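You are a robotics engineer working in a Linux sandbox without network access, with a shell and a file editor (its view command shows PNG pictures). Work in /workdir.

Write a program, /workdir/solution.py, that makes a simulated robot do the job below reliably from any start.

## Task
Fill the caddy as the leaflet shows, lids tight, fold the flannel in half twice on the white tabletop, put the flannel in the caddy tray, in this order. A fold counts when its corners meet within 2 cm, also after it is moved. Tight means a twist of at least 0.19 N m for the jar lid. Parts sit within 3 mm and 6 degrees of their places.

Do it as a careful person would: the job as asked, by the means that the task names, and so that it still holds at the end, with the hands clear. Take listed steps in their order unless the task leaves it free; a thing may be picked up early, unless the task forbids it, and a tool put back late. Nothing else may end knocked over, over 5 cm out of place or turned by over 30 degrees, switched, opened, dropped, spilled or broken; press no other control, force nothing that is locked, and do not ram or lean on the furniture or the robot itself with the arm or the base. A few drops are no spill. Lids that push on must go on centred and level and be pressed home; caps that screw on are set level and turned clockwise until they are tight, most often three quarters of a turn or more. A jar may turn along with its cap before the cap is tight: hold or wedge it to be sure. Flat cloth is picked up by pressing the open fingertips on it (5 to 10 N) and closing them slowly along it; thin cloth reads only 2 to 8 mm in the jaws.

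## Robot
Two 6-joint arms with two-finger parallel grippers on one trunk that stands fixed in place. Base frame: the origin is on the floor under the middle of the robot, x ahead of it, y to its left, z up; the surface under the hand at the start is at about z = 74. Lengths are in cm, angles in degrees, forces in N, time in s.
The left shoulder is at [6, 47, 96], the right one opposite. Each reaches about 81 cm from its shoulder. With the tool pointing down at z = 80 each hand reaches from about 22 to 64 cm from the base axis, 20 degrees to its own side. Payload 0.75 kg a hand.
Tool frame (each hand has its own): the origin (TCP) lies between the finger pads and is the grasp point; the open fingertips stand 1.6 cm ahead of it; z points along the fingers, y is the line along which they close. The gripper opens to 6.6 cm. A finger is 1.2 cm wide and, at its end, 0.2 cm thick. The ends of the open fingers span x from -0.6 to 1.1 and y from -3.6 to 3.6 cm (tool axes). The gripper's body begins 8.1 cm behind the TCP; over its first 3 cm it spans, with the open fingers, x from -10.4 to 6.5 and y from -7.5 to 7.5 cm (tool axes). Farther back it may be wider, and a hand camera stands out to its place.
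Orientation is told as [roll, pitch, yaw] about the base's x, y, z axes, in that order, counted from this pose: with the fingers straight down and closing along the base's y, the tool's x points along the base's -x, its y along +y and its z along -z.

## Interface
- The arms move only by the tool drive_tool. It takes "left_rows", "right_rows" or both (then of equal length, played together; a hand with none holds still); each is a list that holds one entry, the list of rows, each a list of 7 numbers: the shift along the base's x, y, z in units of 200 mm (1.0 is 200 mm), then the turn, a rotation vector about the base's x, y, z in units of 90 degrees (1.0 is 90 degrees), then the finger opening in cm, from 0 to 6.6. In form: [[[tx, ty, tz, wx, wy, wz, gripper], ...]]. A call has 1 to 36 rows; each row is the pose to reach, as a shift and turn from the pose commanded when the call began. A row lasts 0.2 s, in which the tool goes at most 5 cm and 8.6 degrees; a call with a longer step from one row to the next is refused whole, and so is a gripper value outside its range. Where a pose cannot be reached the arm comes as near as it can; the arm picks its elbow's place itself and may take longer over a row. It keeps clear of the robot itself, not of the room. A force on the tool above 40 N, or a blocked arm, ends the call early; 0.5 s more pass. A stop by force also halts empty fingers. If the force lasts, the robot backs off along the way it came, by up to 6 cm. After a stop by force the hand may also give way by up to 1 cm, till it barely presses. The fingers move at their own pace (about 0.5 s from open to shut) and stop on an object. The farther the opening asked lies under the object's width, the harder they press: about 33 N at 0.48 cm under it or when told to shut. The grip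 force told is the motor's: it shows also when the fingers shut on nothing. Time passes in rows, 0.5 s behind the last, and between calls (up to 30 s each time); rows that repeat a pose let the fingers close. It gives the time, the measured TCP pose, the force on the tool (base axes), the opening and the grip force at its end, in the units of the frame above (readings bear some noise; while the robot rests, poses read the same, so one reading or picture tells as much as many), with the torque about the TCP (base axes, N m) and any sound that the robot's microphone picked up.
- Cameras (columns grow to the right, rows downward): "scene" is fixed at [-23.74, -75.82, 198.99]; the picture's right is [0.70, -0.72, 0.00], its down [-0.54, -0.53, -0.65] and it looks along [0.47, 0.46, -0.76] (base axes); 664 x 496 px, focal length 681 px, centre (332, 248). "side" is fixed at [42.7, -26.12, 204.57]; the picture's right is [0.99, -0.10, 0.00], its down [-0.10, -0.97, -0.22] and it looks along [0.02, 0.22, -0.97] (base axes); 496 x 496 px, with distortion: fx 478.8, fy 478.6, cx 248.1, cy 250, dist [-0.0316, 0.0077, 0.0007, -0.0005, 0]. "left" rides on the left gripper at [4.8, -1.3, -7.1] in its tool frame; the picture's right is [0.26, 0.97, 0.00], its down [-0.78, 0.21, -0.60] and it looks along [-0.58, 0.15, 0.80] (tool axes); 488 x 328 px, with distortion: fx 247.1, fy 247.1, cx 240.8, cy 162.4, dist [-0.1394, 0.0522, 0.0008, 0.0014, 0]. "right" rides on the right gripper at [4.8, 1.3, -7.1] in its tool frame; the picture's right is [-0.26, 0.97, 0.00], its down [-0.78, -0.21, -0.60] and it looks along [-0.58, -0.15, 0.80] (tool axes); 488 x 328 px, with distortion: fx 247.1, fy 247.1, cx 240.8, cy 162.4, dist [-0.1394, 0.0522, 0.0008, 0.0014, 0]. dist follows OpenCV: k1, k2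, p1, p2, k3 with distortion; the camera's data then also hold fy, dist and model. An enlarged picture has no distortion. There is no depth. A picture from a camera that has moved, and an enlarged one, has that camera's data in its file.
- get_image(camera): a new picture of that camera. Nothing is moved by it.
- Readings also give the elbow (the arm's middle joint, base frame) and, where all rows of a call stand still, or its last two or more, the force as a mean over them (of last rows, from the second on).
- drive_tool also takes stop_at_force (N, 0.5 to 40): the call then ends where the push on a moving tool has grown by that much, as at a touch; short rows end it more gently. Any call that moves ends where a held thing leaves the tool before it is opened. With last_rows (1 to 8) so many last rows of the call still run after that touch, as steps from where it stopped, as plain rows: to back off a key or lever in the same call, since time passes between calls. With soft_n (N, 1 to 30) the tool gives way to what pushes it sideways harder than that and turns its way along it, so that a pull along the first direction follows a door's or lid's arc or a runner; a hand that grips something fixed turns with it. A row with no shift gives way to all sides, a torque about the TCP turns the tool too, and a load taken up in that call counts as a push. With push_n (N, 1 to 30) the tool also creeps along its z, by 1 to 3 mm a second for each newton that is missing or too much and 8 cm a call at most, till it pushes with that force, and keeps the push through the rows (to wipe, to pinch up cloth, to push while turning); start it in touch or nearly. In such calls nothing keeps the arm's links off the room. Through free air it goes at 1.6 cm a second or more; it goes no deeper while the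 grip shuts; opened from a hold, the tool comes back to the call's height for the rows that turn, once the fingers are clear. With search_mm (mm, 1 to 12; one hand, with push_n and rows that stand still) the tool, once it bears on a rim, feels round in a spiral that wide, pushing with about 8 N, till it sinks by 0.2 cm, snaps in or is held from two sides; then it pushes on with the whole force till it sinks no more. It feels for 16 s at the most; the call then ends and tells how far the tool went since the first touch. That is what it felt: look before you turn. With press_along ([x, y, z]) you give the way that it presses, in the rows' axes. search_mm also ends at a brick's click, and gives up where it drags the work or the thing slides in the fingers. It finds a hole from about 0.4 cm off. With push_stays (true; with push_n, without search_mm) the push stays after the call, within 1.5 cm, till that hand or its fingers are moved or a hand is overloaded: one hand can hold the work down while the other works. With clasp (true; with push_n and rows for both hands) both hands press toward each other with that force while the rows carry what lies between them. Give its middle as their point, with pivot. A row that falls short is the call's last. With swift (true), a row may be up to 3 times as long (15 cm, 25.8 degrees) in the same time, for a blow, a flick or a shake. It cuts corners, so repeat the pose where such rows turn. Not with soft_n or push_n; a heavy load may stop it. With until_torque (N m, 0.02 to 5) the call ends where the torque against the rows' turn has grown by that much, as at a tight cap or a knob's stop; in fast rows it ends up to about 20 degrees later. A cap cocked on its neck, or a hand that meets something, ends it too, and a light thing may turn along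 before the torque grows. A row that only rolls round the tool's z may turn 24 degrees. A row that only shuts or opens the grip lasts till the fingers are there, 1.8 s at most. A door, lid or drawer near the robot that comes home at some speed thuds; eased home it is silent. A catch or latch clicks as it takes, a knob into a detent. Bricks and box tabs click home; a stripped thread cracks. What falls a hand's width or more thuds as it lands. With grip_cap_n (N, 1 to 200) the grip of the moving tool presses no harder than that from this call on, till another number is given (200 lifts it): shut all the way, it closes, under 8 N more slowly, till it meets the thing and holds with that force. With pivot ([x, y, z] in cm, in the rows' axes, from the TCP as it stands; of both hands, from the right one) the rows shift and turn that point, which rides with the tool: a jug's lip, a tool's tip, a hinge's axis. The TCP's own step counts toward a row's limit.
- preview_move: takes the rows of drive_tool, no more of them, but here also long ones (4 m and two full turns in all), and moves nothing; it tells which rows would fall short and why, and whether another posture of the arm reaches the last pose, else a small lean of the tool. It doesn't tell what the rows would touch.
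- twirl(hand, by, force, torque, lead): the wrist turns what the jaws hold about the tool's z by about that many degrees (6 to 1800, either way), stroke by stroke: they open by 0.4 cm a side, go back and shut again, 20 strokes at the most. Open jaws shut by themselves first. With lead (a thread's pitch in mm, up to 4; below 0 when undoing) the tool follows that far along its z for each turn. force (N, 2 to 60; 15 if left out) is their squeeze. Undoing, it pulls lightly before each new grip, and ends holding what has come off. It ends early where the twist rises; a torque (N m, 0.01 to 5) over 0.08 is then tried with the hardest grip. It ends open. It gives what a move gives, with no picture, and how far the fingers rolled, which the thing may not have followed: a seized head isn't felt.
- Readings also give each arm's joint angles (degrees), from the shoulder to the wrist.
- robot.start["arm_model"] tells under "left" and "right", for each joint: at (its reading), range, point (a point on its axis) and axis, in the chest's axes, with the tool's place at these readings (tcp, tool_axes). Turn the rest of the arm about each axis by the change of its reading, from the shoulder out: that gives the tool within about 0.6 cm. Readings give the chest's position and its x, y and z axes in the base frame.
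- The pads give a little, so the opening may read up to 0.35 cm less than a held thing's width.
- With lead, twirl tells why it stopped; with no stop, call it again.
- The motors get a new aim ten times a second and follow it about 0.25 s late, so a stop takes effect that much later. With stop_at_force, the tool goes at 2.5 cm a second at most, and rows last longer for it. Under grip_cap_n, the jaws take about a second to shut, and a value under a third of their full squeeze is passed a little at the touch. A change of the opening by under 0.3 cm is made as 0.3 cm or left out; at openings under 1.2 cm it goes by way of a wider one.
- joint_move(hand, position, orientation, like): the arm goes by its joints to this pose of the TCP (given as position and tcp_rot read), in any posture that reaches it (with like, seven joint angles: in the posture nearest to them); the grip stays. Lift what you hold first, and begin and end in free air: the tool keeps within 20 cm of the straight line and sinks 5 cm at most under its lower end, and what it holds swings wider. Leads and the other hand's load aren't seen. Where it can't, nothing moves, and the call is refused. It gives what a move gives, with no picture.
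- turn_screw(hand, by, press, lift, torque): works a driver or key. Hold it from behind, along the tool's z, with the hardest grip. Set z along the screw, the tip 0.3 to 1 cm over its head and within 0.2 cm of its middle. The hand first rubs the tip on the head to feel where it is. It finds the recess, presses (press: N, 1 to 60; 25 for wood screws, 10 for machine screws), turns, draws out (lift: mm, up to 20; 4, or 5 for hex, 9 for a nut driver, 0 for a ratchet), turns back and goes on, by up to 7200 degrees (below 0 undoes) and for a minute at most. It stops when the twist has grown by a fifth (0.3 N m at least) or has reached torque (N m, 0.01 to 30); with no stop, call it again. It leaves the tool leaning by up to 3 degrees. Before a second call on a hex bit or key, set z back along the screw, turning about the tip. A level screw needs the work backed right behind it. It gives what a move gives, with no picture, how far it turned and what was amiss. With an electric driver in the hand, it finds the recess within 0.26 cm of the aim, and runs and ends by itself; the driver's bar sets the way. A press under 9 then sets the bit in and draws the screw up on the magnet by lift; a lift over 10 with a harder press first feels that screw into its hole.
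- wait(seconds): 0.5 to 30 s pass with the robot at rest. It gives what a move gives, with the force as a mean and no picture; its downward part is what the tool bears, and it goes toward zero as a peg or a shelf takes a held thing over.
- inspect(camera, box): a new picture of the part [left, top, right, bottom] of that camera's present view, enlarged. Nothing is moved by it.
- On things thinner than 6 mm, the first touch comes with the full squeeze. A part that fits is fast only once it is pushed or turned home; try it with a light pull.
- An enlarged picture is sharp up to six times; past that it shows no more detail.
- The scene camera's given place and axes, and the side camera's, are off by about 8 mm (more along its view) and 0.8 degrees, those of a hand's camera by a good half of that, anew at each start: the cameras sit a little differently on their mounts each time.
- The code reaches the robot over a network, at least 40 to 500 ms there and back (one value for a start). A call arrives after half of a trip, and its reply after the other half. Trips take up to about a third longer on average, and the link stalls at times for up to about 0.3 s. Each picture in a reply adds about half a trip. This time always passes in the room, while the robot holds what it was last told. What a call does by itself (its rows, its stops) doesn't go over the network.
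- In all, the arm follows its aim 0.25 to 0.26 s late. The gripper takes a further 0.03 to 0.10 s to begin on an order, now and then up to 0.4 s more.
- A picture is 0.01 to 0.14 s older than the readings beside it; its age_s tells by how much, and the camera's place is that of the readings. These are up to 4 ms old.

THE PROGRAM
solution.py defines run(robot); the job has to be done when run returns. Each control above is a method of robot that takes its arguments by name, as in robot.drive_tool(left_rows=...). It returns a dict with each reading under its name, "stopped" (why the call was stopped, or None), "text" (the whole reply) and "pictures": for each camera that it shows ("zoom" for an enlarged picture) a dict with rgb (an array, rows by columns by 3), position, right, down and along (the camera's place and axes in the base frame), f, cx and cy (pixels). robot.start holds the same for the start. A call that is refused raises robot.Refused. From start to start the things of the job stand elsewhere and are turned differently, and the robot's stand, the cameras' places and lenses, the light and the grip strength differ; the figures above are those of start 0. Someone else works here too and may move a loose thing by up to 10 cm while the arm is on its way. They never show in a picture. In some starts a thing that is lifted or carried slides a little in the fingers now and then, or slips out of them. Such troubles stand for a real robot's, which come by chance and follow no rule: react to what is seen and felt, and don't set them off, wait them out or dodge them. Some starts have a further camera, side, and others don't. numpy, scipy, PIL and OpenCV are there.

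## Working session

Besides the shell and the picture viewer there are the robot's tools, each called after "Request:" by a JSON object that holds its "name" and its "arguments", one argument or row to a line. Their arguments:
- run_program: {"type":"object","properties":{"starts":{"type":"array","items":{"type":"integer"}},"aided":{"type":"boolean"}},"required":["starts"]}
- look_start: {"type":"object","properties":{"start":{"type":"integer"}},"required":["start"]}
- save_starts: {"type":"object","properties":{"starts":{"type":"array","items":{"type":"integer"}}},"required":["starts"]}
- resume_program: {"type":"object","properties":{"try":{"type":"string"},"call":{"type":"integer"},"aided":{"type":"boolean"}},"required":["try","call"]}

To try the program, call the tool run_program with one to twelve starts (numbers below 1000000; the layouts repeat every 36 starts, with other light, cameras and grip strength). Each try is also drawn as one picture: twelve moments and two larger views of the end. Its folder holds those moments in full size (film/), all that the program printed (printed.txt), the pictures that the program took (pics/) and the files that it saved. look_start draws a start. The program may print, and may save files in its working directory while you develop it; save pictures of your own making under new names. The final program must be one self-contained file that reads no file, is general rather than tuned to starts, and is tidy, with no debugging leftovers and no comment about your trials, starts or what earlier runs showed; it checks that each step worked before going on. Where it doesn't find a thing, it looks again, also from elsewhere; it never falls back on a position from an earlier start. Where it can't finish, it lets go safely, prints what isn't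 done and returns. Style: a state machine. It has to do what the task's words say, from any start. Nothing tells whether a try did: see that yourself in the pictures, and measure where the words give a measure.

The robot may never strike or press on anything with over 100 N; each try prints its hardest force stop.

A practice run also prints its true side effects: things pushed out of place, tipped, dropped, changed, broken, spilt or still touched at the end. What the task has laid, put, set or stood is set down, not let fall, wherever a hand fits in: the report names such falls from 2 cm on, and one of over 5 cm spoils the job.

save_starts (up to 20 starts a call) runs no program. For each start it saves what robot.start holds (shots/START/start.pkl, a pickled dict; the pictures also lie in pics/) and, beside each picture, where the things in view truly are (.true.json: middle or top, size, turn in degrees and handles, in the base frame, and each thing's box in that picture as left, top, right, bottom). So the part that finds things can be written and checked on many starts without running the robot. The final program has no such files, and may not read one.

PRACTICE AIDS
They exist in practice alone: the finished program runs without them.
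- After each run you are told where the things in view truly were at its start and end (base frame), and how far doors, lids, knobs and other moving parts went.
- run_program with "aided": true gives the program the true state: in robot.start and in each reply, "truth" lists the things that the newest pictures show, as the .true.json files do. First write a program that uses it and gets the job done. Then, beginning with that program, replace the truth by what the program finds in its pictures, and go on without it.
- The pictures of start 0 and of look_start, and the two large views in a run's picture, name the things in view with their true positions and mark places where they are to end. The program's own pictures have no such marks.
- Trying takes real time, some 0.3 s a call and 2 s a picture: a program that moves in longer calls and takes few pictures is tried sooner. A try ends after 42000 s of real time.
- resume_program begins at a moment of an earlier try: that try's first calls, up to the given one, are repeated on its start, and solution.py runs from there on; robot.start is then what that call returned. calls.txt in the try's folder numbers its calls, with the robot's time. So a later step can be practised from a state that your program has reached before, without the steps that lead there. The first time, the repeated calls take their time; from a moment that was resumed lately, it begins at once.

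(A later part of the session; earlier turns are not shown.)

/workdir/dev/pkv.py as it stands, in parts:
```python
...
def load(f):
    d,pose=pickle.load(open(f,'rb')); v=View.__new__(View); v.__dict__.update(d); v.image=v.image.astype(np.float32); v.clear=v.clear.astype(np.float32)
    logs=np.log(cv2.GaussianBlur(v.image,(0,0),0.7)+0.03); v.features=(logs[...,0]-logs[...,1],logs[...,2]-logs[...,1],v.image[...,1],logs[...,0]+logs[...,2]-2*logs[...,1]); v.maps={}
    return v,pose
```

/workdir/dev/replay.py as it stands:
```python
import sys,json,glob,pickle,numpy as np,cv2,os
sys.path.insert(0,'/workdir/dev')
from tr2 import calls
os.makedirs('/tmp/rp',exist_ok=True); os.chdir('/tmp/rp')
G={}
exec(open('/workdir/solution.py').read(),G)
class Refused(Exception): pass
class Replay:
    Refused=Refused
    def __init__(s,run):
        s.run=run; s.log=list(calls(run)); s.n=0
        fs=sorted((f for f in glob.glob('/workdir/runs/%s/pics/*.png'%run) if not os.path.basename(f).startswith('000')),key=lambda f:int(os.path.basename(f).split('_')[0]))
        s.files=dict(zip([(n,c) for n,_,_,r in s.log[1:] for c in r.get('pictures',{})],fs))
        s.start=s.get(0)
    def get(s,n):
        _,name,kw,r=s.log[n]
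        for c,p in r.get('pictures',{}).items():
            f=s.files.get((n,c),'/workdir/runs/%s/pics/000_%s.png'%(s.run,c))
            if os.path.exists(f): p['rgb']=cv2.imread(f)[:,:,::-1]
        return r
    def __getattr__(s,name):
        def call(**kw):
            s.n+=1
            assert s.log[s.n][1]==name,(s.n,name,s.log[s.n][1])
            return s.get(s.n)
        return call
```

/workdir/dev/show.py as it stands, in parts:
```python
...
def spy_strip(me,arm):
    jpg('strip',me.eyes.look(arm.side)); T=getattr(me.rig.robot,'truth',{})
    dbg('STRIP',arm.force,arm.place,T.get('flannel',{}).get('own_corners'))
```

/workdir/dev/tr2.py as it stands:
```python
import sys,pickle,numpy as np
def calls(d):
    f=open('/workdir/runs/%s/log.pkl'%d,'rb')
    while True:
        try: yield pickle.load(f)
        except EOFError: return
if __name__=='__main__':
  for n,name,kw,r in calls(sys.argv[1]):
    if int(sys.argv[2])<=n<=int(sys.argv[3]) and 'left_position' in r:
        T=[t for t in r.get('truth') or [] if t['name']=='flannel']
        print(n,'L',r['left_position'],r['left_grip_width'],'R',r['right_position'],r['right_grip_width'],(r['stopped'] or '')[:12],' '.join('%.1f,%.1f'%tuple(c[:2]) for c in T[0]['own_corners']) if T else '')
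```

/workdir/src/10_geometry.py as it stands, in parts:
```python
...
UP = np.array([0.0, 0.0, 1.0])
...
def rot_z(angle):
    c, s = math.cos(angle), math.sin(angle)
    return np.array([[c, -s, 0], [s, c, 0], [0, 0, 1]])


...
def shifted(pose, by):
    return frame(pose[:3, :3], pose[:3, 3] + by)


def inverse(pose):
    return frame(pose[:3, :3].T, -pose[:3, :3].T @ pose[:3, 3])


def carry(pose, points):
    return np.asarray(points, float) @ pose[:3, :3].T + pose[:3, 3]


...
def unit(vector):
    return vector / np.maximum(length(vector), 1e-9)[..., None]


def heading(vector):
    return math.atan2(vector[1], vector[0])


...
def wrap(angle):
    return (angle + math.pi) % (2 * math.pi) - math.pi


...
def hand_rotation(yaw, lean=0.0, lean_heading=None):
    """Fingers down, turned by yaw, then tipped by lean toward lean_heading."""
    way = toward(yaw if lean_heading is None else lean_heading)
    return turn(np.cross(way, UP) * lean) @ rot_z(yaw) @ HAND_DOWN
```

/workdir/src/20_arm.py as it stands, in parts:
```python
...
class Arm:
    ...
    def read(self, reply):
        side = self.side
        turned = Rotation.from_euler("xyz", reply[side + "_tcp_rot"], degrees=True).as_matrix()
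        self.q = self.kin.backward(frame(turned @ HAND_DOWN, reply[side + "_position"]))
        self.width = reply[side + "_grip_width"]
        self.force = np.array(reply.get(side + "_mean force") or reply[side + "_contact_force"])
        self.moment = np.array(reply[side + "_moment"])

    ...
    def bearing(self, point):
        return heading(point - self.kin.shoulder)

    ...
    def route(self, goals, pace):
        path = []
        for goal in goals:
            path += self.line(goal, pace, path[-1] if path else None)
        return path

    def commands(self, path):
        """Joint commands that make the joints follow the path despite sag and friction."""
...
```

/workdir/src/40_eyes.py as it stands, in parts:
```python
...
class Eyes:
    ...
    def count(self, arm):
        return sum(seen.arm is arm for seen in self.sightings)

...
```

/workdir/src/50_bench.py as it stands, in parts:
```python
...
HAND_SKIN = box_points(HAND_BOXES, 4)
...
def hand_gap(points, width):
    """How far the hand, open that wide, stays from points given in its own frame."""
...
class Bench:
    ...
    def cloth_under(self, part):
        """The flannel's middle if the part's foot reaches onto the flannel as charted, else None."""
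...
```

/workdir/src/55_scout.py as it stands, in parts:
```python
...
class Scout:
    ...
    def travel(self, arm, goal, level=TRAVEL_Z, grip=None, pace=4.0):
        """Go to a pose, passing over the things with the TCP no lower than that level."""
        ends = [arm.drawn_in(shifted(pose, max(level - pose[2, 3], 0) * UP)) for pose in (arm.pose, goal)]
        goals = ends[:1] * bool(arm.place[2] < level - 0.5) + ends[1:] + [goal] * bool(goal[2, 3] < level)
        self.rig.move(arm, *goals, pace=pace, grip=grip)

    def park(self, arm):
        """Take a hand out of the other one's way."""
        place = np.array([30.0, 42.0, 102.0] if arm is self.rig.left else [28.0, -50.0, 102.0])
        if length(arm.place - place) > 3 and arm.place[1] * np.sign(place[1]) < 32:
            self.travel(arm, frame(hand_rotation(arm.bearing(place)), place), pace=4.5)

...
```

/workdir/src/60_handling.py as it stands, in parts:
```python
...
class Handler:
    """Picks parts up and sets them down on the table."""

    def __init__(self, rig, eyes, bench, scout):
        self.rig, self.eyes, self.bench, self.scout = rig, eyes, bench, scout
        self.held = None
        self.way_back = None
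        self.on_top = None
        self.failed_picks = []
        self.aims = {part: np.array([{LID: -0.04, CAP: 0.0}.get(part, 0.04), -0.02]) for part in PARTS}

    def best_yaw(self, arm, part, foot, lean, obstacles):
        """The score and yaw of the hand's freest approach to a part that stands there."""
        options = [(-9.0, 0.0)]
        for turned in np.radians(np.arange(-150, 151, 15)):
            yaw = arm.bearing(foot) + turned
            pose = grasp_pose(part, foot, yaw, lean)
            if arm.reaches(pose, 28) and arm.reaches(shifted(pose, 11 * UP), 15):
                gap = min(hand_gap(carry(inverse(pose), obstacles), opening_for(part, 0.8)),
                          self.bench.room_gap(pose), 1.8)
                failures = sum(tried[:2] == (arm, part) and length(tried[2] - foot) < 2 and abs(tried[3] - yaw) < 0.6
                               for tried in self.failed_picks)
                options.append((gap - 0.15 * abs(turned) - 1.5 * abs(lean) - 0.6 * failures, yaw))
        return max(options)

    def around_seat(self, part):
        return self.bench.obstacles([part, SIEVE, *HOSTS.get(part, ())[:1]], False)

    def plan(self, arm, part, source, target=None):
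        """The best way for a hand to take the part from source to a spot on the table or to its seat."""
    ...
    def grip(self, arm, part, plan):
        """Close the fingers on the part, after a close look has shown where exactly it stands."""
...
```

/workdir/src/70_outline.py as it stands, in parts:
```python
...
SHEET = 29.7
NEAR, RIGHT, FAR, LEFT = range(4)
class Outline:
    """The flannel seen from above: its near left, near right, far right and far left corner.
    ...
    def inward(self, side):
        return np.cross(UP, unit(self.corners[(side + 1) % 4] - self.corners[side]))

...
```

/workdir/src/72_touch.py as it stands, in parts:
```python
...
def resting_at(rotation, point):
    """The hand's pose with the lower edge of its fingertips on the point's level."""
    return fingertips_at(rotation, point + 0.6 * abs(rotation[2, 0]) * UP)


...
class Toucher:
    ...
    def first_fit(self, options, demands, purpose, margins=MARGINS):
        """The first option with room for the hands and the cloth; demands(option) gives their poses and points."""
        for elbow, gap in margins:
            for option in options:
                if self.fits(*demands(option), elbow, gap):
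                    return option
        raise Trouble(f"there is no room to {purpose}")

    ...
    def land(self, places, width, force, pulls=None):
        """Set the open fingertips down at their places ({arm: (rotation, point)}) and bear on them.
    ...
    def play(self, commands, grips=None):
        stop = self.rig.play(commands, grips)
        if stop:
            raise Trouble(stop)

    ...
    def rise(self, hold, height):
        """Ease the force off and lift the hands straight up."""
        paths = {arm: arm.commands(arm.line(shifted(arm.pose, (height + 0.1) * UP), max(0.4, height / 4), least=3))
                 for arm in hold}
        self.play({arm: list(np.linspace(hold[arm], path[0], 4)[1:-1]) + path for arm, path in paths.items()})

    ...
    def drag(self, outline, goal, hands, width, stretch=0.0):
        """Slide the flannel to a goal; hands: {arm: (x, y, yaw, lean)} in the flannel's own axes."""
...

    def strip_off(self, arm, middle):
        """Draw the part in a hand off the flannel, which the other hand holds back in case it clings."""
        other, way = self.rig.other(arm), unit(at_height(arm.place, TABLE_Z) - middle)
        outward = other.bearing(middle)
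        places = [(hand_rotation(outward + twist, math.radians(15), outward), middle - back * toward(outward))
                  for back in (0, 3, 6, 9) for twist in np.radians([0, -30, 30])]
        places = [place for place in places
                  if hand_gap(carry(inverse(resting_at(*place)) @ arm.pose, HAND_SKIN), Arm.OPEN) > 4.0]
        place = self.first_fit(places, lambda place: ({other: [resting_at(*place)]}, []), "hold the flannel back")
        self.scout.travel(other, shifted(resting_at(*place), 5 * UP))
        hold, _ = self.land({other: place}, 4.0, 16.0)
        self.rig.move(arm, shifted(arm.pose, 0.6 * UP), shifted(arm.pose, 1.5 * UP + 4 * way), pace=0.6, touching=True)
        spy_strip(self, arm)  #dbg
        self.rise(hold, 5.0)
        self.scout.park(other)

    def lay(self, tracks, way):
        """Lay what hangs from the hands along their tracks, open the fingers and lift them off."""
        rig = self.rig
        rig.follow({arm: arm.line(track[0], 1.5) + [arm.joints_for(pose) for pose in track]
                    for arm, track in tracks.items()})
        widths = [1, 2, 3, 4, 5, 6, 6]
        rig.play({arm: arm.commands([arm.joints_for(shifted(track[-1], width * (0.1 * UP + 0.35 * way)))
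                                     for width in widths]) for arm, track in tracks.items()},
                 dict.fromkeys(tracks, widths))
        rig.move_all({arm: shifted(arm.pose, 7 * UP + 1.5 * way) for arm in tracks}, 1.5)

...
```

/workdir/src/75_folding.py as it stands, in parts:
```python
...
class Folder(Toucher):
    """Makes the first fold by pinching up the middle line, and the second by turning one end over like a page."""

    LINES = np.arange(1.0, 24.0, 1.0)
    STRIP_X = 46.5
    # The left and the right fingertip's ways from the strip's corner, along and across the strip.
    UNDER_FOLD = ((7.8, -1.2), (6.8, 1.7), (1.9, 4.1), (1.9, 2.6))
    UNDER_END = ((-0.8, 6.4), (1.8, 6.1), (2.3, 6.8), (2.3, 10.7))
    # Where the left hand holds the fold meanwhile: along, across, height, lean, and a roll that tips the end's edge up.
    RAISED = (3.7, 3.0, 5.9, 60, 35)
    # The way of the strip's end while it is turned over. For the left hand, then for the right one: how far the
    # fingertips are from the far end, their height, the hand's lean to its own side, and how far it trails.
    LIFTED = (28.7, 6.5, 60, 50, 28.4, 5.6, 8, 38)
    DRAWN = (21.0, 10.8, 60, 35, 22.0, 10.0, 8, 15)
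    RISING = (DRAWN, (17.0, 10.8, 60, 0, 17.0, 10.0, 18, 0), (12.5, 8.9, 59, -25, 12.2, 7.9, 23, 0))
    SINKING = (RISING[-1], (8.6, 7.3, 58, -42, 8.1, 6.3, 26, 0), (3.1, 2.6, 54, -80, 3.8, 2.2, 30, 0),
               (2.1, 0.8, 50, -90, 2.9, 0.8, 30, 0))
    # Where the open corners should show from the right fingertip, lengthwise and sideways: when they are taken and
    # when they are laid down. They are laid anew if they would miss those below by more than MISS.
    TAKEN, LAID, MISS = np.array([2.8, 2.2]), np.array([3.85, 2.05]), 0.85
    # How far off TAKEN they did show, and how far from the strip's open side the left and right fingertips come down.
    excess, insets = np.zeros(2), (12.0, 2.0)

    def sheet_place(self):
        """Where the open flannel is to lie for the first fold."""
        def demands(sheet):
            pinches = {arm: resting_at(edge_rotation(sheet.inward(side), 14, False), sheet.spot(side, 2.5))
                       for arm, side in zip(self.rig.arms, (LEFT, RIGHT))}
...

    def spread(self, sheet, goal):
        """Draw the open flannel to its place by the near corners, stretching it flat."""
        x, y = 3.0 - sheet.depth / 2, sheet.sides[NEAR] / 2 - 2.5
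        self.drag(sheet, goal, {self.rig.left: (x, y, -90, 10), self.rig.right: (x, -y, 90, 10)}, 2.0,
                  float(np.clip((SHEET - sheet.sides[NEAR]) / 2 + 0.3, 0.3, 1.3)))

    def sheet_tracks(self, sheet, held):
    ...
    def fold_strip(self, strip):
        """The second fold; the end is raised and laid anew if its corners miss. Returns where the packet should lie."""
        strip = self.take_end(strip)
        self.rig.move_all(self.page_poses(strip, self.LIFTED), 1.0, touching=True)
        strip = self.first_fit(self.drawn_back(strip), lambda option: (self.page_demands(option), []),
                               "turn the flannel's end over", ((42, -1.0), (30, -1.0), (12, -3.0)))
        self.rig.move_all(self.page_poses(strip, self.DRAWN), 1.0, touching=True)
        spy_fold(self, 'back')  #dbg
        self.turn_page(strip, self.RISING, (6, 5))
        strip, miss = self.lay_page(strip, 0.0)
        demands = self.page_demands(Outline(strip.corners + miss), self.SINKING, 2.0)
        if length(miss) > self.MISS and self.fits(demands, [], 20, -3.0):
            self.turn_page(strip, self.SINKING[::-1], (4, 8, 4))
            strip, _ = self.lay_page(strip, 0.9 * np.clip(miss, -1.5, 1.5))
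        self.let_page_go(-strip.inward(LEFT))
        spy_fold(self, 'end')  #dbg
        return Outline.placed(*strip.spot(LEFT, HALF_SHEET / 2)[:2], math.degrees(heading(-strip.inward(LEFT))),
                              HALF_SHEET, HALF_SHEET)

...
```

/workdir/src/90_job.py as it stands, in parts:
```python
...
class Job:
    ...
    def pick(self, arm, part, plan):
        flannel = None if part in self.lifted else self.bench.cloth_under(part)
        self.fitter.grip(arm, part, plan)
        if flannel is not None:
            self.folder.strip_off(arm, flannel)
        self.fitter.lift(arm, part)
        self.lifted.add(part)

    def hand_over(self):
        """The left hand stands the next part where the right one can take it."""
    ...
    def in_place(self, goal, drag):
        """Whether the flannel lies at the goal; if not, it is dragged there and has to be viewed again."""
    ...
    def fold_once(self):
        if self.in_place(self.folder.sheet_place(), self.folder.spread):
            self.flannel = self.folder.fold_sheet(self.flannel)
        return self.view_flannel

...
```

```bash
cd /workdir && cat src/30_view.py; sed -n 1,92p src/10_geometry.py | grep -A4 -E "^def (hand_rotation|nudge|table_pose|swing)"; grep -n "def resumed_job" -A22 dev/*.py | cut -c1-260 | head -40
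```

```text
# ---------------------------------------------------------------- pictures

# Ranges of log(red/green), log(blue/green), brightness and the two logs' sum, with the tabletop as white.
ANY = (-9.0, 9.0)
MATERIALS = {
    "walnut": ((0.14, 0.65), (-0.60, -0.04), (0.08, 0.58)),
    "light": ((-0.15, 0.17), (-0.35, 0.15), (0.26, 9.0)),
    "felt": ((-0.15, 0.13), (-0.35, 0.15), ANY),
    "table": ((-0.14, 0.14), (-0.18, 0.16), (0.36, 9.0)),
    "white": ((-0.12, 0.12), (-0.12, 0.14), (0.50, 9.0)),
    "grey": ((-0.14, 0.14), (-0.16, 0.16), (0.18, 0.95)),
    "shade": ((-0.14, 0.14), (-0.16, 0.16), (0.20, 9.0)),
    "black": ((-0.30, 0.25), (-0.30, 0.35), (-9.0, 0.27)),
    "slate": ((-0.25, 0.13), (-0.12, 0.28), (-9.0, 0.40)),
    "teal": ((-9.0, -0.13), (-0.22, 0.30), ANY),
    "deep teal": ((-9.0, -0.40), (-0.22, 0.30), ANY),
    "blue": ((-9.0, 0.06), (0.12, 9.0), ANY),
    "deep blue": ((-9.0, -0.18), (0.38, 9.0), ANY),
    "red": ((0.55, 9.0), (-0.30, 0.25), ANY),
    "yellow": ((-0.05, 0.42), (-9.0, -0.27), (0.33, 9.0)),
    "deep yellow": ((-0.05, 0.55), (-9.0, -0.80), (0.25, 9.0)),
    "beech": ((0.09, 0.40), (-0.78, -0.16), (0.10, 9.0), (-9.0, 0.0)),
    "lit beech": ((0.10, 0.40), (-0.78, -0.24), (0.42, 9.0)),
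    "purple": ((0.14, 0.80), (0.22, 1.10), ANY),
}


def given_pose(picture):
    u, _, v = np.linalg.svd(np.stack([picture["right"], picture["down"], picture["along"]], 1))
    return frame(u @ v, picture["position"])


def sample(image, uv):
    """Bilinear lookup at pixel coordinates of any shape; zero outside the picture."""
    flat = np.asarray(uv, np.float32).reshape(-1, 2)
    grid = np.resize(flat, (len(flat) // 1024 + 1, 1024, 2)) if len(flat) else np.zeros((1, 1, 2), np.float32)
    values = cv2.remap(image, grid[..., 0], grid[..., 1], cv2.INTER_LINEAR)
    return values.reshape(-1, *image.shape[2:])[:len(flat)].reshape(uv.shape[:-1] + image.shape[2:])


def white_of(rgb):
    """The colour of the tabletop: the common colour among the bright, unclipped pixels."""
    pixels = cv2.GaussianBlur(rgb.astype(np.float32), (0, 0), 1.5)[::3, ::3].reshape(-1, 3)
    pixels = pixels[(pixels.max(1) < 245) & (pixels.min(1) > 10)]
    pixels = pixels[pixels.min(1) >= np.percentile(pixels.min(1), 88)]
    blueness = pixels[:, 2] / pixels[:, 0]
    return np.median((pixels / pixels[:, 1:2])[blueness >= np.percentile(blueness, 40)], axis=0)


def white_level(image):
    """How bright the tabletop is in a picture, or would be in one that the flannel fills."""
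    red, green, blue = image[::3, ::3].reshape(-1, 3).T
    purple = (blue > 1.25 * green) & (red > 1.15 * green)
    by_flannel = np.percentile(green[purple], 80) / 0.48 if purple.mean() > 0.4 else 0.0
    return float(max(np.percentile(green, 92), by_flannel, 100.0))


class View:
    """A white-balanced picture with its camera's lens and pose."""

    def __init__(self, picture, pose, white):
        self.pose = pose
        self.focal = np.array([picture["f"], picture.get("fy", picture["f"])])
        self.centre = np.array([picture["cx"], picture["cy"]]) - 0.5
        self.dist = np.array(picture.get("dist", np.zeros(5)), float)
        image = cv2.GaussianBlur(picture["rgb"].astype(np.float32), (0, 0), 0.7) / white.astype(np.float32)
        self.image = image / white_level(image)
        self.size = np.array(image.shape[1::-1])
        logs = np.log(cv2.GaussianBlur(self.image, (0, 0), 0.7) + 0.03)
        redness, blueness = logs[..., 0] - logs[..., 1], logs[..., 2] - logs[..., 1]
        self.features = (redness, blueness, self.image[..., 1], redness + blueness)
        self.clear = np.ones(image.shape[:2], np.float32)
        self.maps = {}

    @property
    def eye(self):
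        return self.pose[:3, 3]

    def material(self, name):
        """For each pixel, how well (0 to 1) its colour fits the material."""
        if name not in self.maps:
            fit = np.ones_like(self.clear)
            for feature, (low, high) in zip(self.features, MATERIALS[name]):
                fit *= np.clip(np.minimum(feature - low, high - feature) / 0.08 + 0.5, 0, 1)
            if name == "shade":
                fit *= np.clip(self.dimness() / 0.1 - 1.0, 0, 1)
            self.maps[name] = fit
        return self.maps[name]

    def dimness(self):
        """By what share each pixel is darker than the tabletop around it."""
        span = int(np.clip(7.0 * self.focal[0] / max(self.eye[2] - TABLE_Z, 5.0), 15, 250))
        green = self.image[..., 1]
        return 1 - green / (cv2.morphologyEx(green, cv2.MORPH_CLOSE, np.ones((span, span), np.uint8)) + 1e-3)

    def image_of(self, local):
        """Pixel coordinates of points given in the camera's own frame."""
        flat = local[..., :2] / np.maximum(local[..., 2:], 0.3)
        if self.dist.any():
            k1, k2, p1, p2, _ = self.dist
            x, y = flat[..., 0], flat[..., 1]
            r2 = np.minimum(x * x + y * y, 2.5)
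            radial = 1 + r2 * (k1 + r2 * k2)
            flat = np.stack([x * radial + 2 * p1 * x * y + p2 * (r2 + 2 * x * x),
                             y * radial + p1 * (r2 + 2 * y * y) + 2 * p2 * x * y], -1)
        return flat * self.focal + self.centre

    def project(self, points):
        return self.image_of(carry(inverse(self.pose), points))

    def rays(self, uv):
        """Unit directions, in the base frame, through pixels."""
        flat = ((np.asarray(uv, float) - self.centre) / self.focal).reshape(-1, 1, 2)
        if self.dist.any() and len(flat):
            flat = cv2.undistortPoints(flat, np.eye(3), self.dist)
        flat = flat.reshape(*np.shape(uv)[:-1], 2)
        return unit(np.concatenate([flat, np.ones_like(flat[..., :1])], -1) @ self.pose[:3, :3].T)

    def on_level(self, uv, z):
        rays = self.rays(uv)
        return self.eye + rays * ((z - self.eye[2]) / np.minimum(rays[..., 2:], -1e-3))

    def hide(self, points, margin=2):
        """Rule out the pixels covered by the convex hull of the points."""
        local = carry(inverse(self.pose), points)
        local = local[local[:, 2] > 0.5]
        if len(local) > 2:
            corners = local[cv2.convexHull((local[:, :2] / local[:, 2:]).astype(np.float32), returnPoints=False)[:, 0]]
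            border = np.linspace(corners, np.roll(corners, -1, axis=0), 8, axis=1).reshape(-1, 3)
            outline = np.round(np.clip(self.image_of(border), -3000, 3000)).astype(np.int32)
            cv2.fillPoly(self.clear, [outline], 0)
            cv2.polylines(self.clear, [outline], True, 0, 2 * margin)


# Points on a model's edges, the way each edge runs and faces, and the materials on its two sides.
Edges = namedtuple("Edges", "points along outward inner outer")
Matches = namedtuple("Matches", "view points targets normals expected")


def edge_pixels(view, pose, edges):
    """Where the edges lie in the picture, and their normals there."""
    uv, ahead, aside = (view.project(carry(pose, edges.points + step))
                        for step in (0, 0.02 * edges.along, 0.02 * edges.outward))
    normals = unit(ahead - uv)[:, ::-1] * [1, -1]
    return uv, normals * np.sign(((aside - uv) * normals).sum(1, keepdims=True))


def side_fit(view, names, others, uv):
    """How well the pixels fit each edge's material; for a background, how badly the other side's."""
    fit = np.ones(uv.shape[:-1], np.float32)
    for name, other in set(zip(names, others)):
        rows = (names == name) & (others == other)
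        if name:
            fit[rows] = sample(view.material(name), uv[rows])
        elif other not in ("white", "grey"):
            fit[rows] = 1 - sample(view.material(other), uv[rows])
    return fit * sample(view.clear, uv)


def match_edges(view, pose, edges, reach):
    """Search across each edge, up to reach pixels, for the change between its two materials."""
    uv, normals = edge_pixels(view, pose, edges)
    offsets = np.arange(-reach - 3, reach + 3.1, 0.5)
    line = uv[:, None] + offsets[:, None] * normals[:, None]
    colours = sample(view.image, line)
    change = length(colours[:, 8:-4] - colours[:, 4:-8])
    fit = (side_fit(view, edges.inner, edges.outer, line[:, :-12])
           * side_fit(view, edges.outer, edges.inner, line[:, 12:]))
    brighter = 1 * (edges.inner == "white") - 1 * (edges.outer == "white")
    fit *= (colours[:, 4:-8, 1] - colours[:, 8:-4, 1]) * brighter[:, None] >= 0
    offsets = offsets[6:-6]
    peaks = np.zeros(change.shape, bool)
    peaks[:, 1:-1] = (change[:, 1:-1] >= change[:, :-2]) & (change[:, 1:-1] > change[:, 2:])
    strength = change * fit * peaks
    score = (np.minimum(strength, 0.15) + 0.1 * strength) * np.exp(-0.5 * (offsets / reach) ** 2)
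    rows, best = np.arange(len(uv)), np.clip(score.argmax(1), 1, len(offsets) - 2)
    a, b, c = (change[rows, best + k] for k in (-1, 0, 1))
    found = offsets[best] + 0.5 * np.clip(0.5 * (a - c) / np.minimum(a - 2 * b + c, -1e-6), -1, 1)
    visible = sample(view.clear, line[:, len(line[0]) // 2 + np.array([-6, 6])]).min(1) > 0.9
    good = (strength[rows, best] > 0.035) & visible
    return Matches(view, edges.points[good], (uv + found[:, None] * normals)[good], normals[good],
                   int(visible.sum()))


def misses(matches, pose):
    """Distances, in pixels, from the model's edges to those found."""
    return ((matches.view.project(carry(pose, matches.points)) - matches.targets) * matches.normals).sum(1)


def best_shift(view, pose, edges, reach):
    """The shift in pixels, up to reach, at which the edges fit the picture best."""
    uv, normals = edge_pixels(view, pose, edges)
    steps = np.linspace(-reach, reach, 31)
    shifts = np.stack(np.meshgrid(steps, steps), -1).reshape(-1, 2)
    gap = max(3.0, reach / 10)
    inner = side_fit(view, edges.inner, edges.outer, (uv - gap * normals)[:, None] + shifts)
    outer = side_fit(view, edges.outer, edges.inner, (uv + gap * normals)[:, None] + shifts)
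    step = length(np.subtract(*(sample(view.image, (uv + side * gap * normals)[:, None] + shifts) for side in (-1, 1))))
    return shifts[(inner * outer * np.minimum(step, 0.25)).sum(0).argmax()]


Fit = namedtuple("Fit", "pose values spread information support count")


def fit_model(views, edges_of, pose_of, spread, reaches=(8, 5, 3, 2), values=None):
    """Fit a model's edges to pictures.

    pose_of(values) is the model's pose; each value is zero give or take its
    spread. support is the share of the edges in sight that were found in place.
    """
    spread = np.asarray(spread, float)
    values = np.zeros(len(spread)) if values is None else np.array(values, float)
    for reach in reaches:
        pose = pose_of(values)
        found = [match_edges(view, pose, edges_of(view, pose), reach) for view in views]
        width = max(0.6, reach / 4)
        for _ in range(4):
            miss, *moved = (np.concatenate([misses(m, pose_of(values + step)) for m in found])
                            for step in np.vstack([0 * spread, 1e-3 * np.eye(len(spread))]))
            slopes = (np.array(moved) - miss).T / 1e-3
            weights = 1 / (1 + (miss / width) ** 2) / (1.0 + width) ** 2
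            information = slopes.T @ (slopes * weights[:, None])
            total = information + np.diag(spread ** -2.0)
            values = values - np.linalg.solve(total, slopes.T @ (weights * miss) + values / spread ** 2)
    count = int((np.abs(miss) < 1.2).sum())
    return Fit(pose_of(values), values, np.sqrt(np.diag(np.linalg.inv(total))), information,
               count / max(1, sum(m.expected for m in found)), count)
def nudge(step):
    """Pose made of a shift (cm) and a rotation vector (degrees)."""
    return frame(turn(np.radians(step[3:6])), step[:3])


--
def swing(a, b):
    """Rotation vector of the shortest turn from direction a to direction b."""
    return unit(np.cross(a, b)) * math.radians(angle_between(a, b))


def hand_rotation(yaw, lean=0.0, lean_heading=None):
    """Fingers down, turned by yaw, then tipped by lean toward lean_heading."""
    way = toward(yaw if lean_heading is None else lean_heading)
    return turn(np.cross(way, UP) * lean) @ rot_z(yaw) @ HAND_DOWN
dev/calib0.py:16:def resumed_job(raw,run):
dev/calib0.py-17-    robot=Logged(raw); now=robot.start; robot.start=_pk.load(open('/workdir/runs/%s/log.pkl'%run,'rb'))[3]
dev/calib0.py-18-    for c,p in robot.start['pictures'].items():
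dev/calib0.py-19-        f='/workdir/runs/%s/pics/000_%s.png'%(run,c)
dev/calib0.py-20-        p['rgb']=cv2.imread(f)[:,:,::-1] if _os.path.exists(f) else _pk.load(open('/workdir/shots/%s/start.pkl'%run.split('start')[1],'rb'))['pictures'][c]['rgb']
dev/calib0.py-21-    job=Job(robot); cached_calibration(robot,job.rig,job.eyes,job.scout); job.calibrated=True
dev/calib0.py-22-    for a in job.rig.arms: a.read(now); a.lag=a.slack(a.q)[0]; a.grip=min(a.width,6.6)
dev/calib0.py-23-    return robot,job
```

```bash
cd /workdir && grep -l "slipped" runs/*/printed.txt | while read f; do d=$(dirname $f); echo "$d: $(tr '\n' ';' < $f | cut -c1-230)"; done | tail -24; cat dev/tq19.py | cut -c1-260; cat dev/tq46.py | cut -c1-260; cat dev/pk.py | cut -c1-200 | head -20; ls runs/172_start10053/pics | wc -l;  ls runs/173_start10061/pics | tail -5
```

```text
import sys; sys.path.insert(0,'/workdir/dev')
from replay import *
globals().update(G); G['dbg']=lambda *a: print(*[np.round(x,2) if not isinstance(x,(str,list)) else (np.array(x).tolist() if isinstance(x,list) else x) for x in a])
def job_for(run):
    r=Replay(run); J=Job(r); cached_calibration(r,J.rig,J.eyes,J.scout); return r,J
def at(r,J,n):
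    k=n
    while 'right_position' not in r.log[k][3]: k-=1
    for a in J.rig.arms: a.read(r.log[k][3])
    r.n=n-1
if __name__=='__main__':
    r,J=job_for('156_start10015'); F=J.fitter; R=J.rig.right
    at(r,J,420); F.held=inverse(R.pose)@frame(None,carry(R.pose,PAD)-4.1*UP); F.held[1,3]=0
    for n in (420,423,425): at(r,J,n); F.check_hold(R,BRUSH,J.eyes.look('right'))
    h=F.held
    for n in (425,436,448):
        at(r,J,n)
        try: F.check_swing(R,BRUSH)
        except Trouble as e: print(e)
    ims=[]
    for n,ang in ((425,0),(436,-3),(436,-6)):
        at(r,J,n); v=J.eyes.look('right'); b=R.pose@h; pv=frame(R.pose[:3,:3],carry(b,5.4*UP)); P=pv@frame(rot_y(math.radians(ang)))@inverse(pv)@b
        for im in (np.clip(v.image*255,0,255).astype(np.uint8)[:,:,::-1],cv2.cvtColor((255*v.material('beech')*(.5+.5*v.clear)).astype(np.uint8),cv2.COLOR_GRAY2BGR)):
            im=cv2.resize(im[80:200,210:266],None,fx=4,fy=4,interpolation=cv2.INTER_CUBIC)
            for u in v.project(carry(P,BRUSH.edges(v,P).points)): cv2.circle(im,tuple(((u-[210,80]+.5)*4).astype(int)),1,(0,0,255),-1)
            ims.append(im)
    cv2.imwrite('/workdir/view/m.png',np.hstack(ims))
    r,J=job_for('156_start10017'); L=J.rig.left
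    for f in sorted(glob.glob('/workdir/runs/155_start10017/pics/*_left.json')):
        if not 80<int(os.path.basename(f)[:3])<106: continue
        p=json.load(open(f)); p['rgb']=cv2.imread(f[:-4]+'png')[:,:,::-1]
        L.q=L.kin.backward(given_pose(p)@inverse(L.given_mount)); v=View(p,L.pose@L.mount,J.eyes.white['left'])
        for fg in finger_points(6.6): v.hide(carry(L.pose,fg))
        t=np.array([38.1,59.6,74.]); fit=fit_standing(v,JAR,t,2.1)
        d=J.bench.detect(v,JAR); print(f[-14:],d and d.pose[:2,3].round(1)); 0 and print('angle',round(angle_between(v.eye-t,UP)),'blobs',[np.round(b[:2]).tolist() for b in colour_blobs(v,JAR)][:8],'true fit',round(fit.support,2),fit.count,fit.pose[:2,3].round
        if 0 and '093' in f: cv2.imwrite('/workdir/view/m.png',np.hstack([p['rgb'][:,:,::-1],cv2.cvtColor((255*v.material('shade')*v.clear).astype(np.uint8),cv2.COLOR_GRAY2BGR)]))
import pickle,sys,numpy as np
f=open('runs/%s/log.pkl'%sys.argv[1],'rb'); n=int(sys.argv[2]); T={}
try:
    while True:
        k,name,args,e=pickle.load(f)
        if k>n: break
        t=e.get('truth')
        if t:
            for x in (t.values() if isinstance(t,dict) else t):
                for y in (x if isinstance(x,list) else [x]): T[y['name']]=(k,{a:b for a,b in y.items() if a not in('name','box','size','corners')})
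except EOFError: pass
for k,v in T.items():
    if len(sys.argv)<4 or sys.argv[3] in k: print(k,str(v)[:230])
"""pk.py height cols RUN:call,call -> view/m.png, for runs without a log (pictures matched through calls.txt)"""
import sys,glob,os,cv2,numpy as np
H,cols=int(sys.argv[1]),int(sys.argv[2]); ims=[]
for a in sys.argv[3:]:
    run,n=a.split(':'); fs=sorted((f for f in glob.glob('/workdir/runs/%s/pics/*.png'%run) if not os.path.basename(f).startswith('000')),key=lambda f:int(os.path.basename(f).split('_')[0]))
    ks=[int(l.split()[0]) for l in open('/workdir/runs/%s/calls.txt'%run) if 'get_image' in l or 'inspect' in l]
    for k in n.split(','):
        k,f=next((m,f) for m,f in zip(ks,fs) if m>=int(k)); im=cv2.imread(f); im=cv2.resize(im,(int(H*1.49),H),interpolation=cv2.INTER_CUBIC)
        cv2.putText(im,'%s:%d %s'%(run.split('start')[1],k,os.path.basename(f)[:-4]),(4,16),0,.55,(0,255,255),1); ims.append(im)
while len(ims)%cols: ims.append(0*ims[0])
cv2.imwrite('/workdir/view/m.png',np.vstack([np.hstack(ims[k:k+cols]) for k in range(0,len(ims),cols)]))
206
289_right.png
290_scene.json
290_scene.png
293_scene.json
293_scene.png
```

```bash
cd /workdir && grep -lE "not found|slip|left the" runs/1[2-8]*/printed.txt | while read f; do d=$(dirname $f); echo "$d: $(grep -E 'not found|slip|left the|^[a-z_]+: ' $f | head -2| tr '\n' ';' | cut -c1-200)"; done | tail -30; python3 dev/tq46.py 172_start10053 400 sieve; python3 dev/tq46.py 173_start10061 400 wash; cat dev/replay.py | cut -c1-240
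```

```text
runs/127_start3602: seat: the jar is not where it was;survey: not found: jar;
runs/145_start3603: seat: stopped in row 21 (right hand): the held thing left the tool; the commanded pose is now the measured one;seat: stopped in row 6 (right hand): the force on the tool passed its limit at 40 N (the 
runs/146_start3631: hand_over: the brush is not where it was;hand_over: the brush is not in the jaws;
runs/155_start10015: seat: the brush does not go into its seat;survey: not found: brush;
runs/155_start10017: hand_over: the jar is not where it was;survey: not found: jar;
runs/162_start10035: hand_over: stopped in row 3 (left hand): the held thing left the tool; the commanded pose is now the measured one;seat: the bottle has swung in the fingers;
runs/162_start10039: seat: stopped in row 5 (right hand): the held thing left the tool; the commanded pose is now the measured one;survey: not found: bottle;
runs/172_start10053: seat: stopped in row 12 (right hand): the held thing left the tool; the commanded pose is now the measured one;seat: the sieve is not in the jaws;
runs/173_start10061: hand_over: stopped in row 8 (left hand): the held thing left the tool; the commanded pose is now the measured one;hand_over: stopped in row 24 (left hand): the held thing left the tool; the commanded 
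runs/175_start10076: hand_over: stopped in row 5 (left hand): the held thing left the tool; the commanded pose is now the measured one;survey: not found: jar;
ring sieve (253, {'centre': [35.9, -11.9, 75.4], 'yaw': 88.0, 'tilt': 109, 'foot_top_z': [72.4, 78.5]})
silver wash bottle (257, {'centre': [36.4, 49.0, 78.5], 'yaw': 91.0, 'tilt': 0, 'foot_top_z': [74.0, 83.0]})
import sys,json,glob,pickle,numpy as np,cv2,os
sys.path.insert(0,'/workdir/dev')
from tr2 import calls
os.makedirs('/tmp/rp',exist_ok=True); os.chdir('/tmp/rp')
G={}
exec(open('/workdir/solution.py').read(),G)
class Refused(Exception): pass
class Replay:
    Refused=Refused
    def __init__(s,run):
        s.run=run; s.log=list(calls(run)); s.n=0
        fs=sorted((f for f in glob.glob('/workdir/runs/%s/pics/*.png'%run) if not os.path.basename(f).startswith('000')),key=lambda f:int(os.path.basename(f).split('_')[0]))
        s.files=dict(zip([(n,c) for n,_,_,r in s.log[1:] for c in r.get('pictures',{})],fs))
        s.start=s.get(0)
    def get(s,n):
        _,name,kw,r=s.log[n]
        for c,p in r.get('pictures',{}).items():
            f=s.files.get((n,c),'/workdir/runs/%s/pics/000_%s.png'%(s.run,c))
            if os.path.exists(f): p['rgb']=cv2.imread(f)[:,:,::-1]
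        return r
    def __getattr__(s,name):
        def call(**kw):
            s.n+=1
            assert s.log[s.n][1]==name,(s.n,name,s.log[s.n][1])
            return s.get(s.n)
        return call
```

```bash
cd /workdir && for r in $(grep -l "left the tool" runs/*/printed.txt | xargs -n1 dirname); do python3 - $r <<'Q'
import pickle,sys,numpy as np,os
r=sys.argv[1]
if os.path.exists(r+'/log.pkl'):
    f=open(r+'/log.pkl','rb'); L=[]
    try:
        while True: L.append(pickle.load(f))
    except EOFError: pass
    for i,(k,name,a,e) in enumerate(L):
        if e.get('stopped') and 'left the tool' in e['stopped']:
            side='left' if 'left hand' in e['stopped'] else 'right'; p=np.array(e[side+'_position']); w=[x[3][side+'_grip_width'] for x in L[:i] if side+'_grip_width' in x[3]][-1]
            nm=min({'soaking jar':5.05,'ring sieve':1.2,'jar lid':5.45,'silver wash bottle':3.05,'bottle cap':2.05,'eye loupe':3.9,'ring brush':1.45,'flannel':.2}.items(),key=lambda t:abs(t[1]-w))[0]
            seen=None
            for x in L[i+2:i+60]:
                t=x[3].get('truth')
                if t:
                    for u in (t.values() if isinstance(t,dict) else t):
                        for y in (u if isinstance(u,list) else [u]):
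                            if y['name']==nm and not seen: seen=(x[0],y['centre'],y.get('tilt'))
            print(r[5:],k,side,p,nm,seen,len(L))
Q
done 2>&1 | grep -v flannel; ls -d runs/1[2-7]*/ | wc -l; cat runs/173_start10061/printed.txt | cut -c1-150 | head
```

```text
083_start3 313 left [28.28  7.67 90.4 ] eye loupe (315, [28.8, 11.8, 76.2], 0) 530
145_start3603 177 right [ 32.19 -35.45  88.95] jar lid (179, [28.5, -26.5, 74.7], 180) 368
162_start10035 256 left [52.07 37.59 83.32] silver wash bottle (258, [52.2, 37.5, 78.5], 2) 665
162_start10039 244 right [26.76  1.71 90.56] silver wash bottle (246, [30.9, 9.4, 1.6], 90) 400
172_start10053 127 right [ 32.62 -10.92  92.23] ring sieve (129, [35.7, -11.9, 75.4], 109) 254
173_start10061 113 left [53.65 20.55 91.47] ring sieve (115, [57.5, 25.3, 76.3], 0) 258
173_start10061 144 left [ 2.695e+01 -3.000e-02  9.102e+01] ring sieve (146, [34.6, 7.5, 75.5], 107) 258
175_start10076 65 left [35.4  26.44 89.49] soaking jar (67, [20.9, 18.6, 76.2], 151) 222
186
hand_over: stopped in row 8 (left hand): the held thing left the tool; the commanded pose is now the measured one
hand_over: stopped in row 24 (left hand): the held thing left the tool; the commanded pose is now the measured one
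hand_over: the sieve is not in the jaws
hand_over: the sieve is not in the jaws
hand_over: the sieve is not in the jaws
hand_over: the sieve is not where it was
not done: seat the sieve, seat the lid, seat the bottle, seat the cap, seat the loupe, seat the brush, fold the flannel once, fold it again, put it in
```

```bash
cd /workdir && python3 - <<'Q'
import re
def sub(f,a,b):
    s=open(f).read(); assert s.count(a)==1,(f,a,s.count(a)); open(f,'w').write(s.replace(a,b))
f='src/72_touch.py'; s=open(f).read(); i=s.index("    def strip_off"); j=s.index("    def lay(self")
s=s[:i]+'''    def strip_off(self, arm, foot, way):
        """Draw the part in a hand off the flannel, which the other hand holds back in case it clings."""
        other = self.rig.other(arm)
        places = [(hand_rotation(other.bearing(point) + twist, lean, other.bearing(point)), point)
                  for point in foot + 0.1 * UP - np.outer((12, 14, 16, 18, 22, 26), way)
                  for lean in np.radians([25, 35, 45, 15]) for twist in np.radians([0, -30, 30])]
        places = [place for place in places
                  if hand_gap(carry(inverse(resting_at(*place)) @ arm.pose, HAND_SKIN), 4.0) > 2.0]
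        place = self.first_fit(places, lambda place: ({other: [resting_at(*place)]}, []), "hold the flannel back",
                               self.MARGINS[-1:])
        pulls = [[shifted(arm.pose, reach * (rot_z(angle) @ way) + height * UP)
                  for reach, height in ((0, 0.5), (8, 0.6), (10.5, 6.5))]
                 for angle in np.radians([0, -15, 15, -30, 30, -50, 50])]
        pull = self.first_fit(pulls, lambda poses: ({arm: poses}, []), "draw the part off", ((20, 2.0), (20, 0.3)))
        self.scout.travel(other, shifted(resting_at(*place), 5 * UP - 8 * way))
        hold, _ = self.land({other: place}, 2.5, 26.0)
        self.rig.play({arm: arm.commands(arm.route(pull, 1.2))})
        spy_strip(self, arm)  #dbg
        self.rise(hold, 5.0)
        self.scout.park(other)

'''+s[j:]
open(f,'w').write(s)
sub('src/90_job.py','''        flannel = None if part in self.lifted else self.bench.cloth_under(part)
        self.fitter.grip(arm, part, plan)
        if flannel is not None:
            self.folder.strip_off(arm, flannel)
''','''        flannel = None if part in self.lifted else self.bench.cloth_under(part)
        if flannel is None:
            self.fitter.grip(arm, part, plan)
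        else:
            foot = self.bench.loose[part]
            self.fitter.grip(arm, part, self.fitter.closing_along(arm, part, plan, foot - flannel))
            self.folder.strip_off(arm, foot, unit(foot - flannel))
''')
sub('src/60_handling.py','''    def around_seat(self, part):
''','''    def closing_along(self, arm, part, plan, way):
        """The plan with the fingers closing along a way, where they have room to: a pull will not swing the part."""
        foot, obstacles = self.bench.loose[part], self.bench.obstacles([part])
        turns = [wrap(heading(way) + side * math.pi / 2 - arm.bearing(foot)) for side in (-1, 1)]
        score, yaw = self.best_yaw(arm, part, foot, plan.lean, obstacles, turns)
        return plan._replace(pick_yaw=yaw) if score > 0 else plan

    def around_seat(self, part):
''')
sub('src/60_handling.py','''    def best_yaw(self, arm, part, foot, lean, obstacles):''','''    def best_yaw(self, arm, part, foot, lean, obstacles, turns=TURNS):''')
sub('src/60_handling.py','''for turned in np.radians(np.arange(-150, 151, 15)):''','''for turned in turns:''')
sub('src/60_handling.py','''    """Picks parts up and sets them down on the table."""

''','''    """Picks parts up and sets them down on the table."""

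    TURNS = np.radians(np.arange(-150, 151, 15))

''')
sub('src/75_folding.py','''    def spread(self, sheet, goal):
        """Draw the open flannel to its place by the near corners, stretching it flat."""
        x, y = 3.0 - sheet.depth / 2, sheet.sides[NEAR] / 2 - 2.5
        self.drag(sheet, goal, {self.rig.left: (x, y, -90, 10), self.rig.right: (x, -y, 90, 10)}, 2.0,
                  float(np.clip((SHEET - sheet.sides[NEAR]) / 2 + 0.3, 0.3, 1.3)))
''','''    def spread(self, sheet, goal, side=NEAR):
        """Draw the open flannel to a place by the corners of its near or far side, stretching it flat."""
        ends = sheet.corners[[0, 1] if side == NEAR else [3, 2]] + 3.0 * sheet.inward(side)
        left, right = carry(inverse(sheet.pose), ends + 2.5 * unit(ends[::-1] - ends))[:, :2]
        self.drag(sheet, goal, {self.rig.left: (*left, -90, 10), self.rig.right: (*right, 90, 10)}, 2.0,
                  float(np.clip((SHEET - sheet.sides[side]) / 2 + 0.3, 0.3, 1.3)))

    def smooth(self, sheet):
        """Draw the rucks out of the open flannel by its far corners; returns where it should lie then."""
        goal = Outline(sheet.corners + min(SHEET - sheet.sides.min() + 1.0, 7.0) * sheet.forward)
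        self.spread(sheet, goal, FAR)
        return goal
''')
sub('src/90_job.py','''        if self.in_place(self.folder.sheet_place(), self.folder.spread):
''','''        if self.flannel.sides.min() < SHEET - 3.0 and not self.drags:
            self.drags += 1
            self.flannel = self.folder.smooth(self.flannel)
        elif self.in_place(self.folder.sheet_place(), self.folder.spread):
''')
f='src/75_folding.py'
sub(f,"(2.3, 6.8), (2.3, 10.7))","(2.5, 6.8), (2.5, 10.7))")
sub(f,"(3.1, 2.6, 54, -80, 3.8, 2.2, 30, 0),\n               (2.1, 0.8, 50, -90, 2.9, 0.8, 30, 0))","(2.8, 2.6, 54, -80, 3.65, 2.2, 30, 0),\n               (1.8, 0.8, 50, -90, 2.75, 0.8, 30, 0))")
sub(f,"np.array([3.85, 2.05]), 0.85","np.array([3.85, 2.05]), 0.8")
sub(f,"0.9 * np.clip(miss","np.clip(miss")
Q
cat dev/exp88.py | cut -c1-250; grep -h "^SEEN" runs/175*/debug.txt | awk '$3==0' | head -30 | cut -c1-160; grep -n "def spy_strip" -A3 dev/*.py | cut -c1-200 | head; awk 'length>120 && !/#dbg$/ {print FILENAME": "FNR" "length}' src/*.py; cat dev/tq43.py | cut -c1-250; python3 dev/tq43.py 177 178 179 180
```

```text
def main(robot):
    robot=Logged(robot); job=Job(robot); job.run()
    key='/workdir/cache/c2_'+'_'.join(str(v) for v in robot.start['left_position']+robot.start['right_position'])
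    job.scout.park(job.rig.right); job.eyes.look('scene'); tell(robot,job.eyes,*NAME.values())
_cal=Job.calibrate
def _calibrate(self):
    nxt=_cal(self); robot=self.robot
    _pk.dump((self.eyes.errors,self.eyes.caddy),open('/workdir/cache/c2_'+'_'.join(str(v) for v in robot.start['left_position']+robot.start['right_position']),'wb'))
    return nxt
_calibrate.__name__='calibrate'; Job.calibrate=_calibrate
SEEN 437 0 [43.   4.2  5.9] [28.  29.6 28.4 29.8] [0.9 0.9 1.  1. ] true 
SEEN 451 0 [41.8  1.5  1.7] [29.9 29.4 29.7 29.3] [1.  0.9 0.8 1. ] true 
SEEN 463 0 [50.4  4.2  4.7] [27.9 29.4 28.5 29.8] [1.  1.  0.8 1. ] true 
SEEN 478 0 [42.2  2.2  1.7] [29.8 29.5 29.5 29.6] [1. 1. 1. 1.] true 
SEEN 492 0 [43.9  4.5  5.4] [28.  29.6 28.5 29.7] [1.  0.9 1.  1. ] true 
SEEN 507 0 [42.1  6.1  2. ] [29.9 29.5 29.5 29.5] [1.  0.9 0.8 1. ] true 
SEEN 473 0 [47.1  4.3  6.8] [28.8 29.8 29.6 30. ] [1. 1. 1. 1.] true 
SEEN 488 0 [42.2  6.8  0.5] [29.9 29.6 29.7 29.6] [1. 1. 1. 1.] true 
SEEN 480 0 [48.8  5.4  6.3] [27.9 29.3 28.2 29.6] [1.  0.9 0.9 1. ] true 
SEEN 495 0 [42.2  6.3  1. ] [29.8 29.2 29.5 29.5] [1.  1.  0.8 1. ] true 
SEEN 428 0 [49.1  4.8  5.4] [28.1 29.6 28.4 29.9] [1.  0.9 0.9 1. ] true 
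SEEN 443 0 [42.1  6.4  1. ] [29.7 29.6 29.6 30. ] [1.  1.  0.8 1. ] true 
SEEN 494 0 [48.   4.4  5.9] [28.1 29.8 28.5 29.9] [1.  0.9 0.9 1. ] true 
SEEN 506 0 [41.9  4.1  1.5] [30.  29.7 29.7 29.8] [1.  1.  0.8 1. ] true 
SEEN 477 0 [47.6  6.6  5.2] [28.3 30.1 28.8 29.8] [1.  0.9 1.  1. ] true 
SEEN 492 0 [40.5  1.4  1.3] [30.  29.5 30.1 29.6] [1. 1. 1. 1.] true 
SEEN 475 0 [47.6  6.4  5.2] [27.9 29.6 28.6 29.9] [1.  1.  0.9 1. ] true 
SEEN 490 0 [42.2  7.1  1.5] [29.9 29.5 29.7 29.8] [1. 1. 1. 1.] true 
SEEN 454 0 [48.5  4.8  5.8] [28.1 29.6 28.4 29.8] [1.  0.8 1.  1. ] true 
SEEN 468 0 [42.2  9.3  1.7] [29.8 29.4 29.6 29.4] [1.  0.9 0.8 1. ] true 
SEEN 433 0 [48.3  4.1  5.5] [28.  29.5 28.4 29.8] [1.  0.9 0.9 1. ] true 
SEEN 448 0 [40.4  1.2  0.9] [29.9 29.5 29.7 29.6] [1. 1. 1. 1.] true 
dev/show.py:74:def spy_strip(me,arm):
dev/show.py-75-    jpg('strip',me.eyes.look(arm.side)); T=getattr(me.rig.robot,'truth',{})
dev/show.py-76-    dbg('STRIP',arm.force,arm.place,T.get('flannel',{}).get('own_corners'))
src/37_parts.py: 125 123
src/50_bench.py: 9 121
src/60_handling.py: 64 122
src/60_handling.py: 189 122
src/62_fitting.py: 111 123
src/72_touch.py: 156 122
src/77_stowing.py: 89 121
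import glob,re,sys,numpy as np
A=[]
for d in sorted(sum((glob.glob('runs/%s_*'%r) for r in sys.argv[1:]),[])):
    s=open(d+'/debug.txt').read().replace('\n',' ').replace('[',' ').replace(']',' ')
    def g(p,n,s=s): 
        m=re.findall(p+r'((?:\s+-?\d+\.?\d*){%d})'%n,s); return np.array(m[-1].split(),float)
    try:
        c0=g('CORNER',2,s[:s.rindex('INSETS')]); q=g(r'clamp \S+ Q-tip',3); dd=g(r'clamp \S+ Q-tip \S+ \S+ \S+ d',3); i=g('INSETS',2)
    except (IndexError,ValueError): continue
    if abs(dd[0])>.7: continue
    try: E=g(r'SPREAD \S+ Q-E',3); c=g('CORNER',2); b=g('back E',2)
    except IndexError: print(d[-5:],c0,q); continue
    A.append([*c0,*q,*c,i[1],*E[:2]]); print(d[-5:],c0.round(1),q,'seen',c.round(1),'end',E[:2],'E',b,'lays',s.count('seen err'))
A=np.array(A); one=np.ones(len(A))
for name,X,y in (('depth',[A[:,0]],np.hypot(A[:,2],A[:,4])),('x',[A[:,5]],A[:,8]),('x',[A[:,5],A[:,0]],A[:,8]),('x',[A[:,5],np.hypot(A[:,2],A[:,4])],A[:,8]),('y',[A[:,6]],A[:,9]),('y',[A[:,6],A[:,1]],A[:,9]),('y',[A[:,6],A[:,1],A[:,0]],A[:,9])):
    X=np.c_[np.array(X).T,one]; k=np.linalg.lstsq(X,y,rcond=None)[0]; print(name,k.round(2),'sd %.2f -> %.2f'%(y.std(),(y-X@k).std()))
10073 [2.5 2.2] [-2.7 -2.6  2.4] seen [3.5 2.8] end [0.6 1.5] E [50.7 -2.5] lays 1
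10073 [2.4 2.5] [-2.5 -2.8  2.1] seen [4.2 1.8] end [-1.5 -0.5] E [51.2 -2.4] lays 2
depth [ 3.48 -5.08] sd 0.17 -> 0.00
x [-2.96 10.95] sd 1.05 -> 0.00
x [-2.49  3.33  0.99] sd 1.05 -> 0.00
x [-1.97  2.02  0.2 ] sd 1.05 -> 0.00
y [ 2.02 -4.24] sd 1.00 -> 0.00
y [ 1.72 -1.36 -0.34] sd 1.00 -> 0.00
y [ 1.81 -1.11 -0.36 -0.25] sd 1.00 -> 0.00
```

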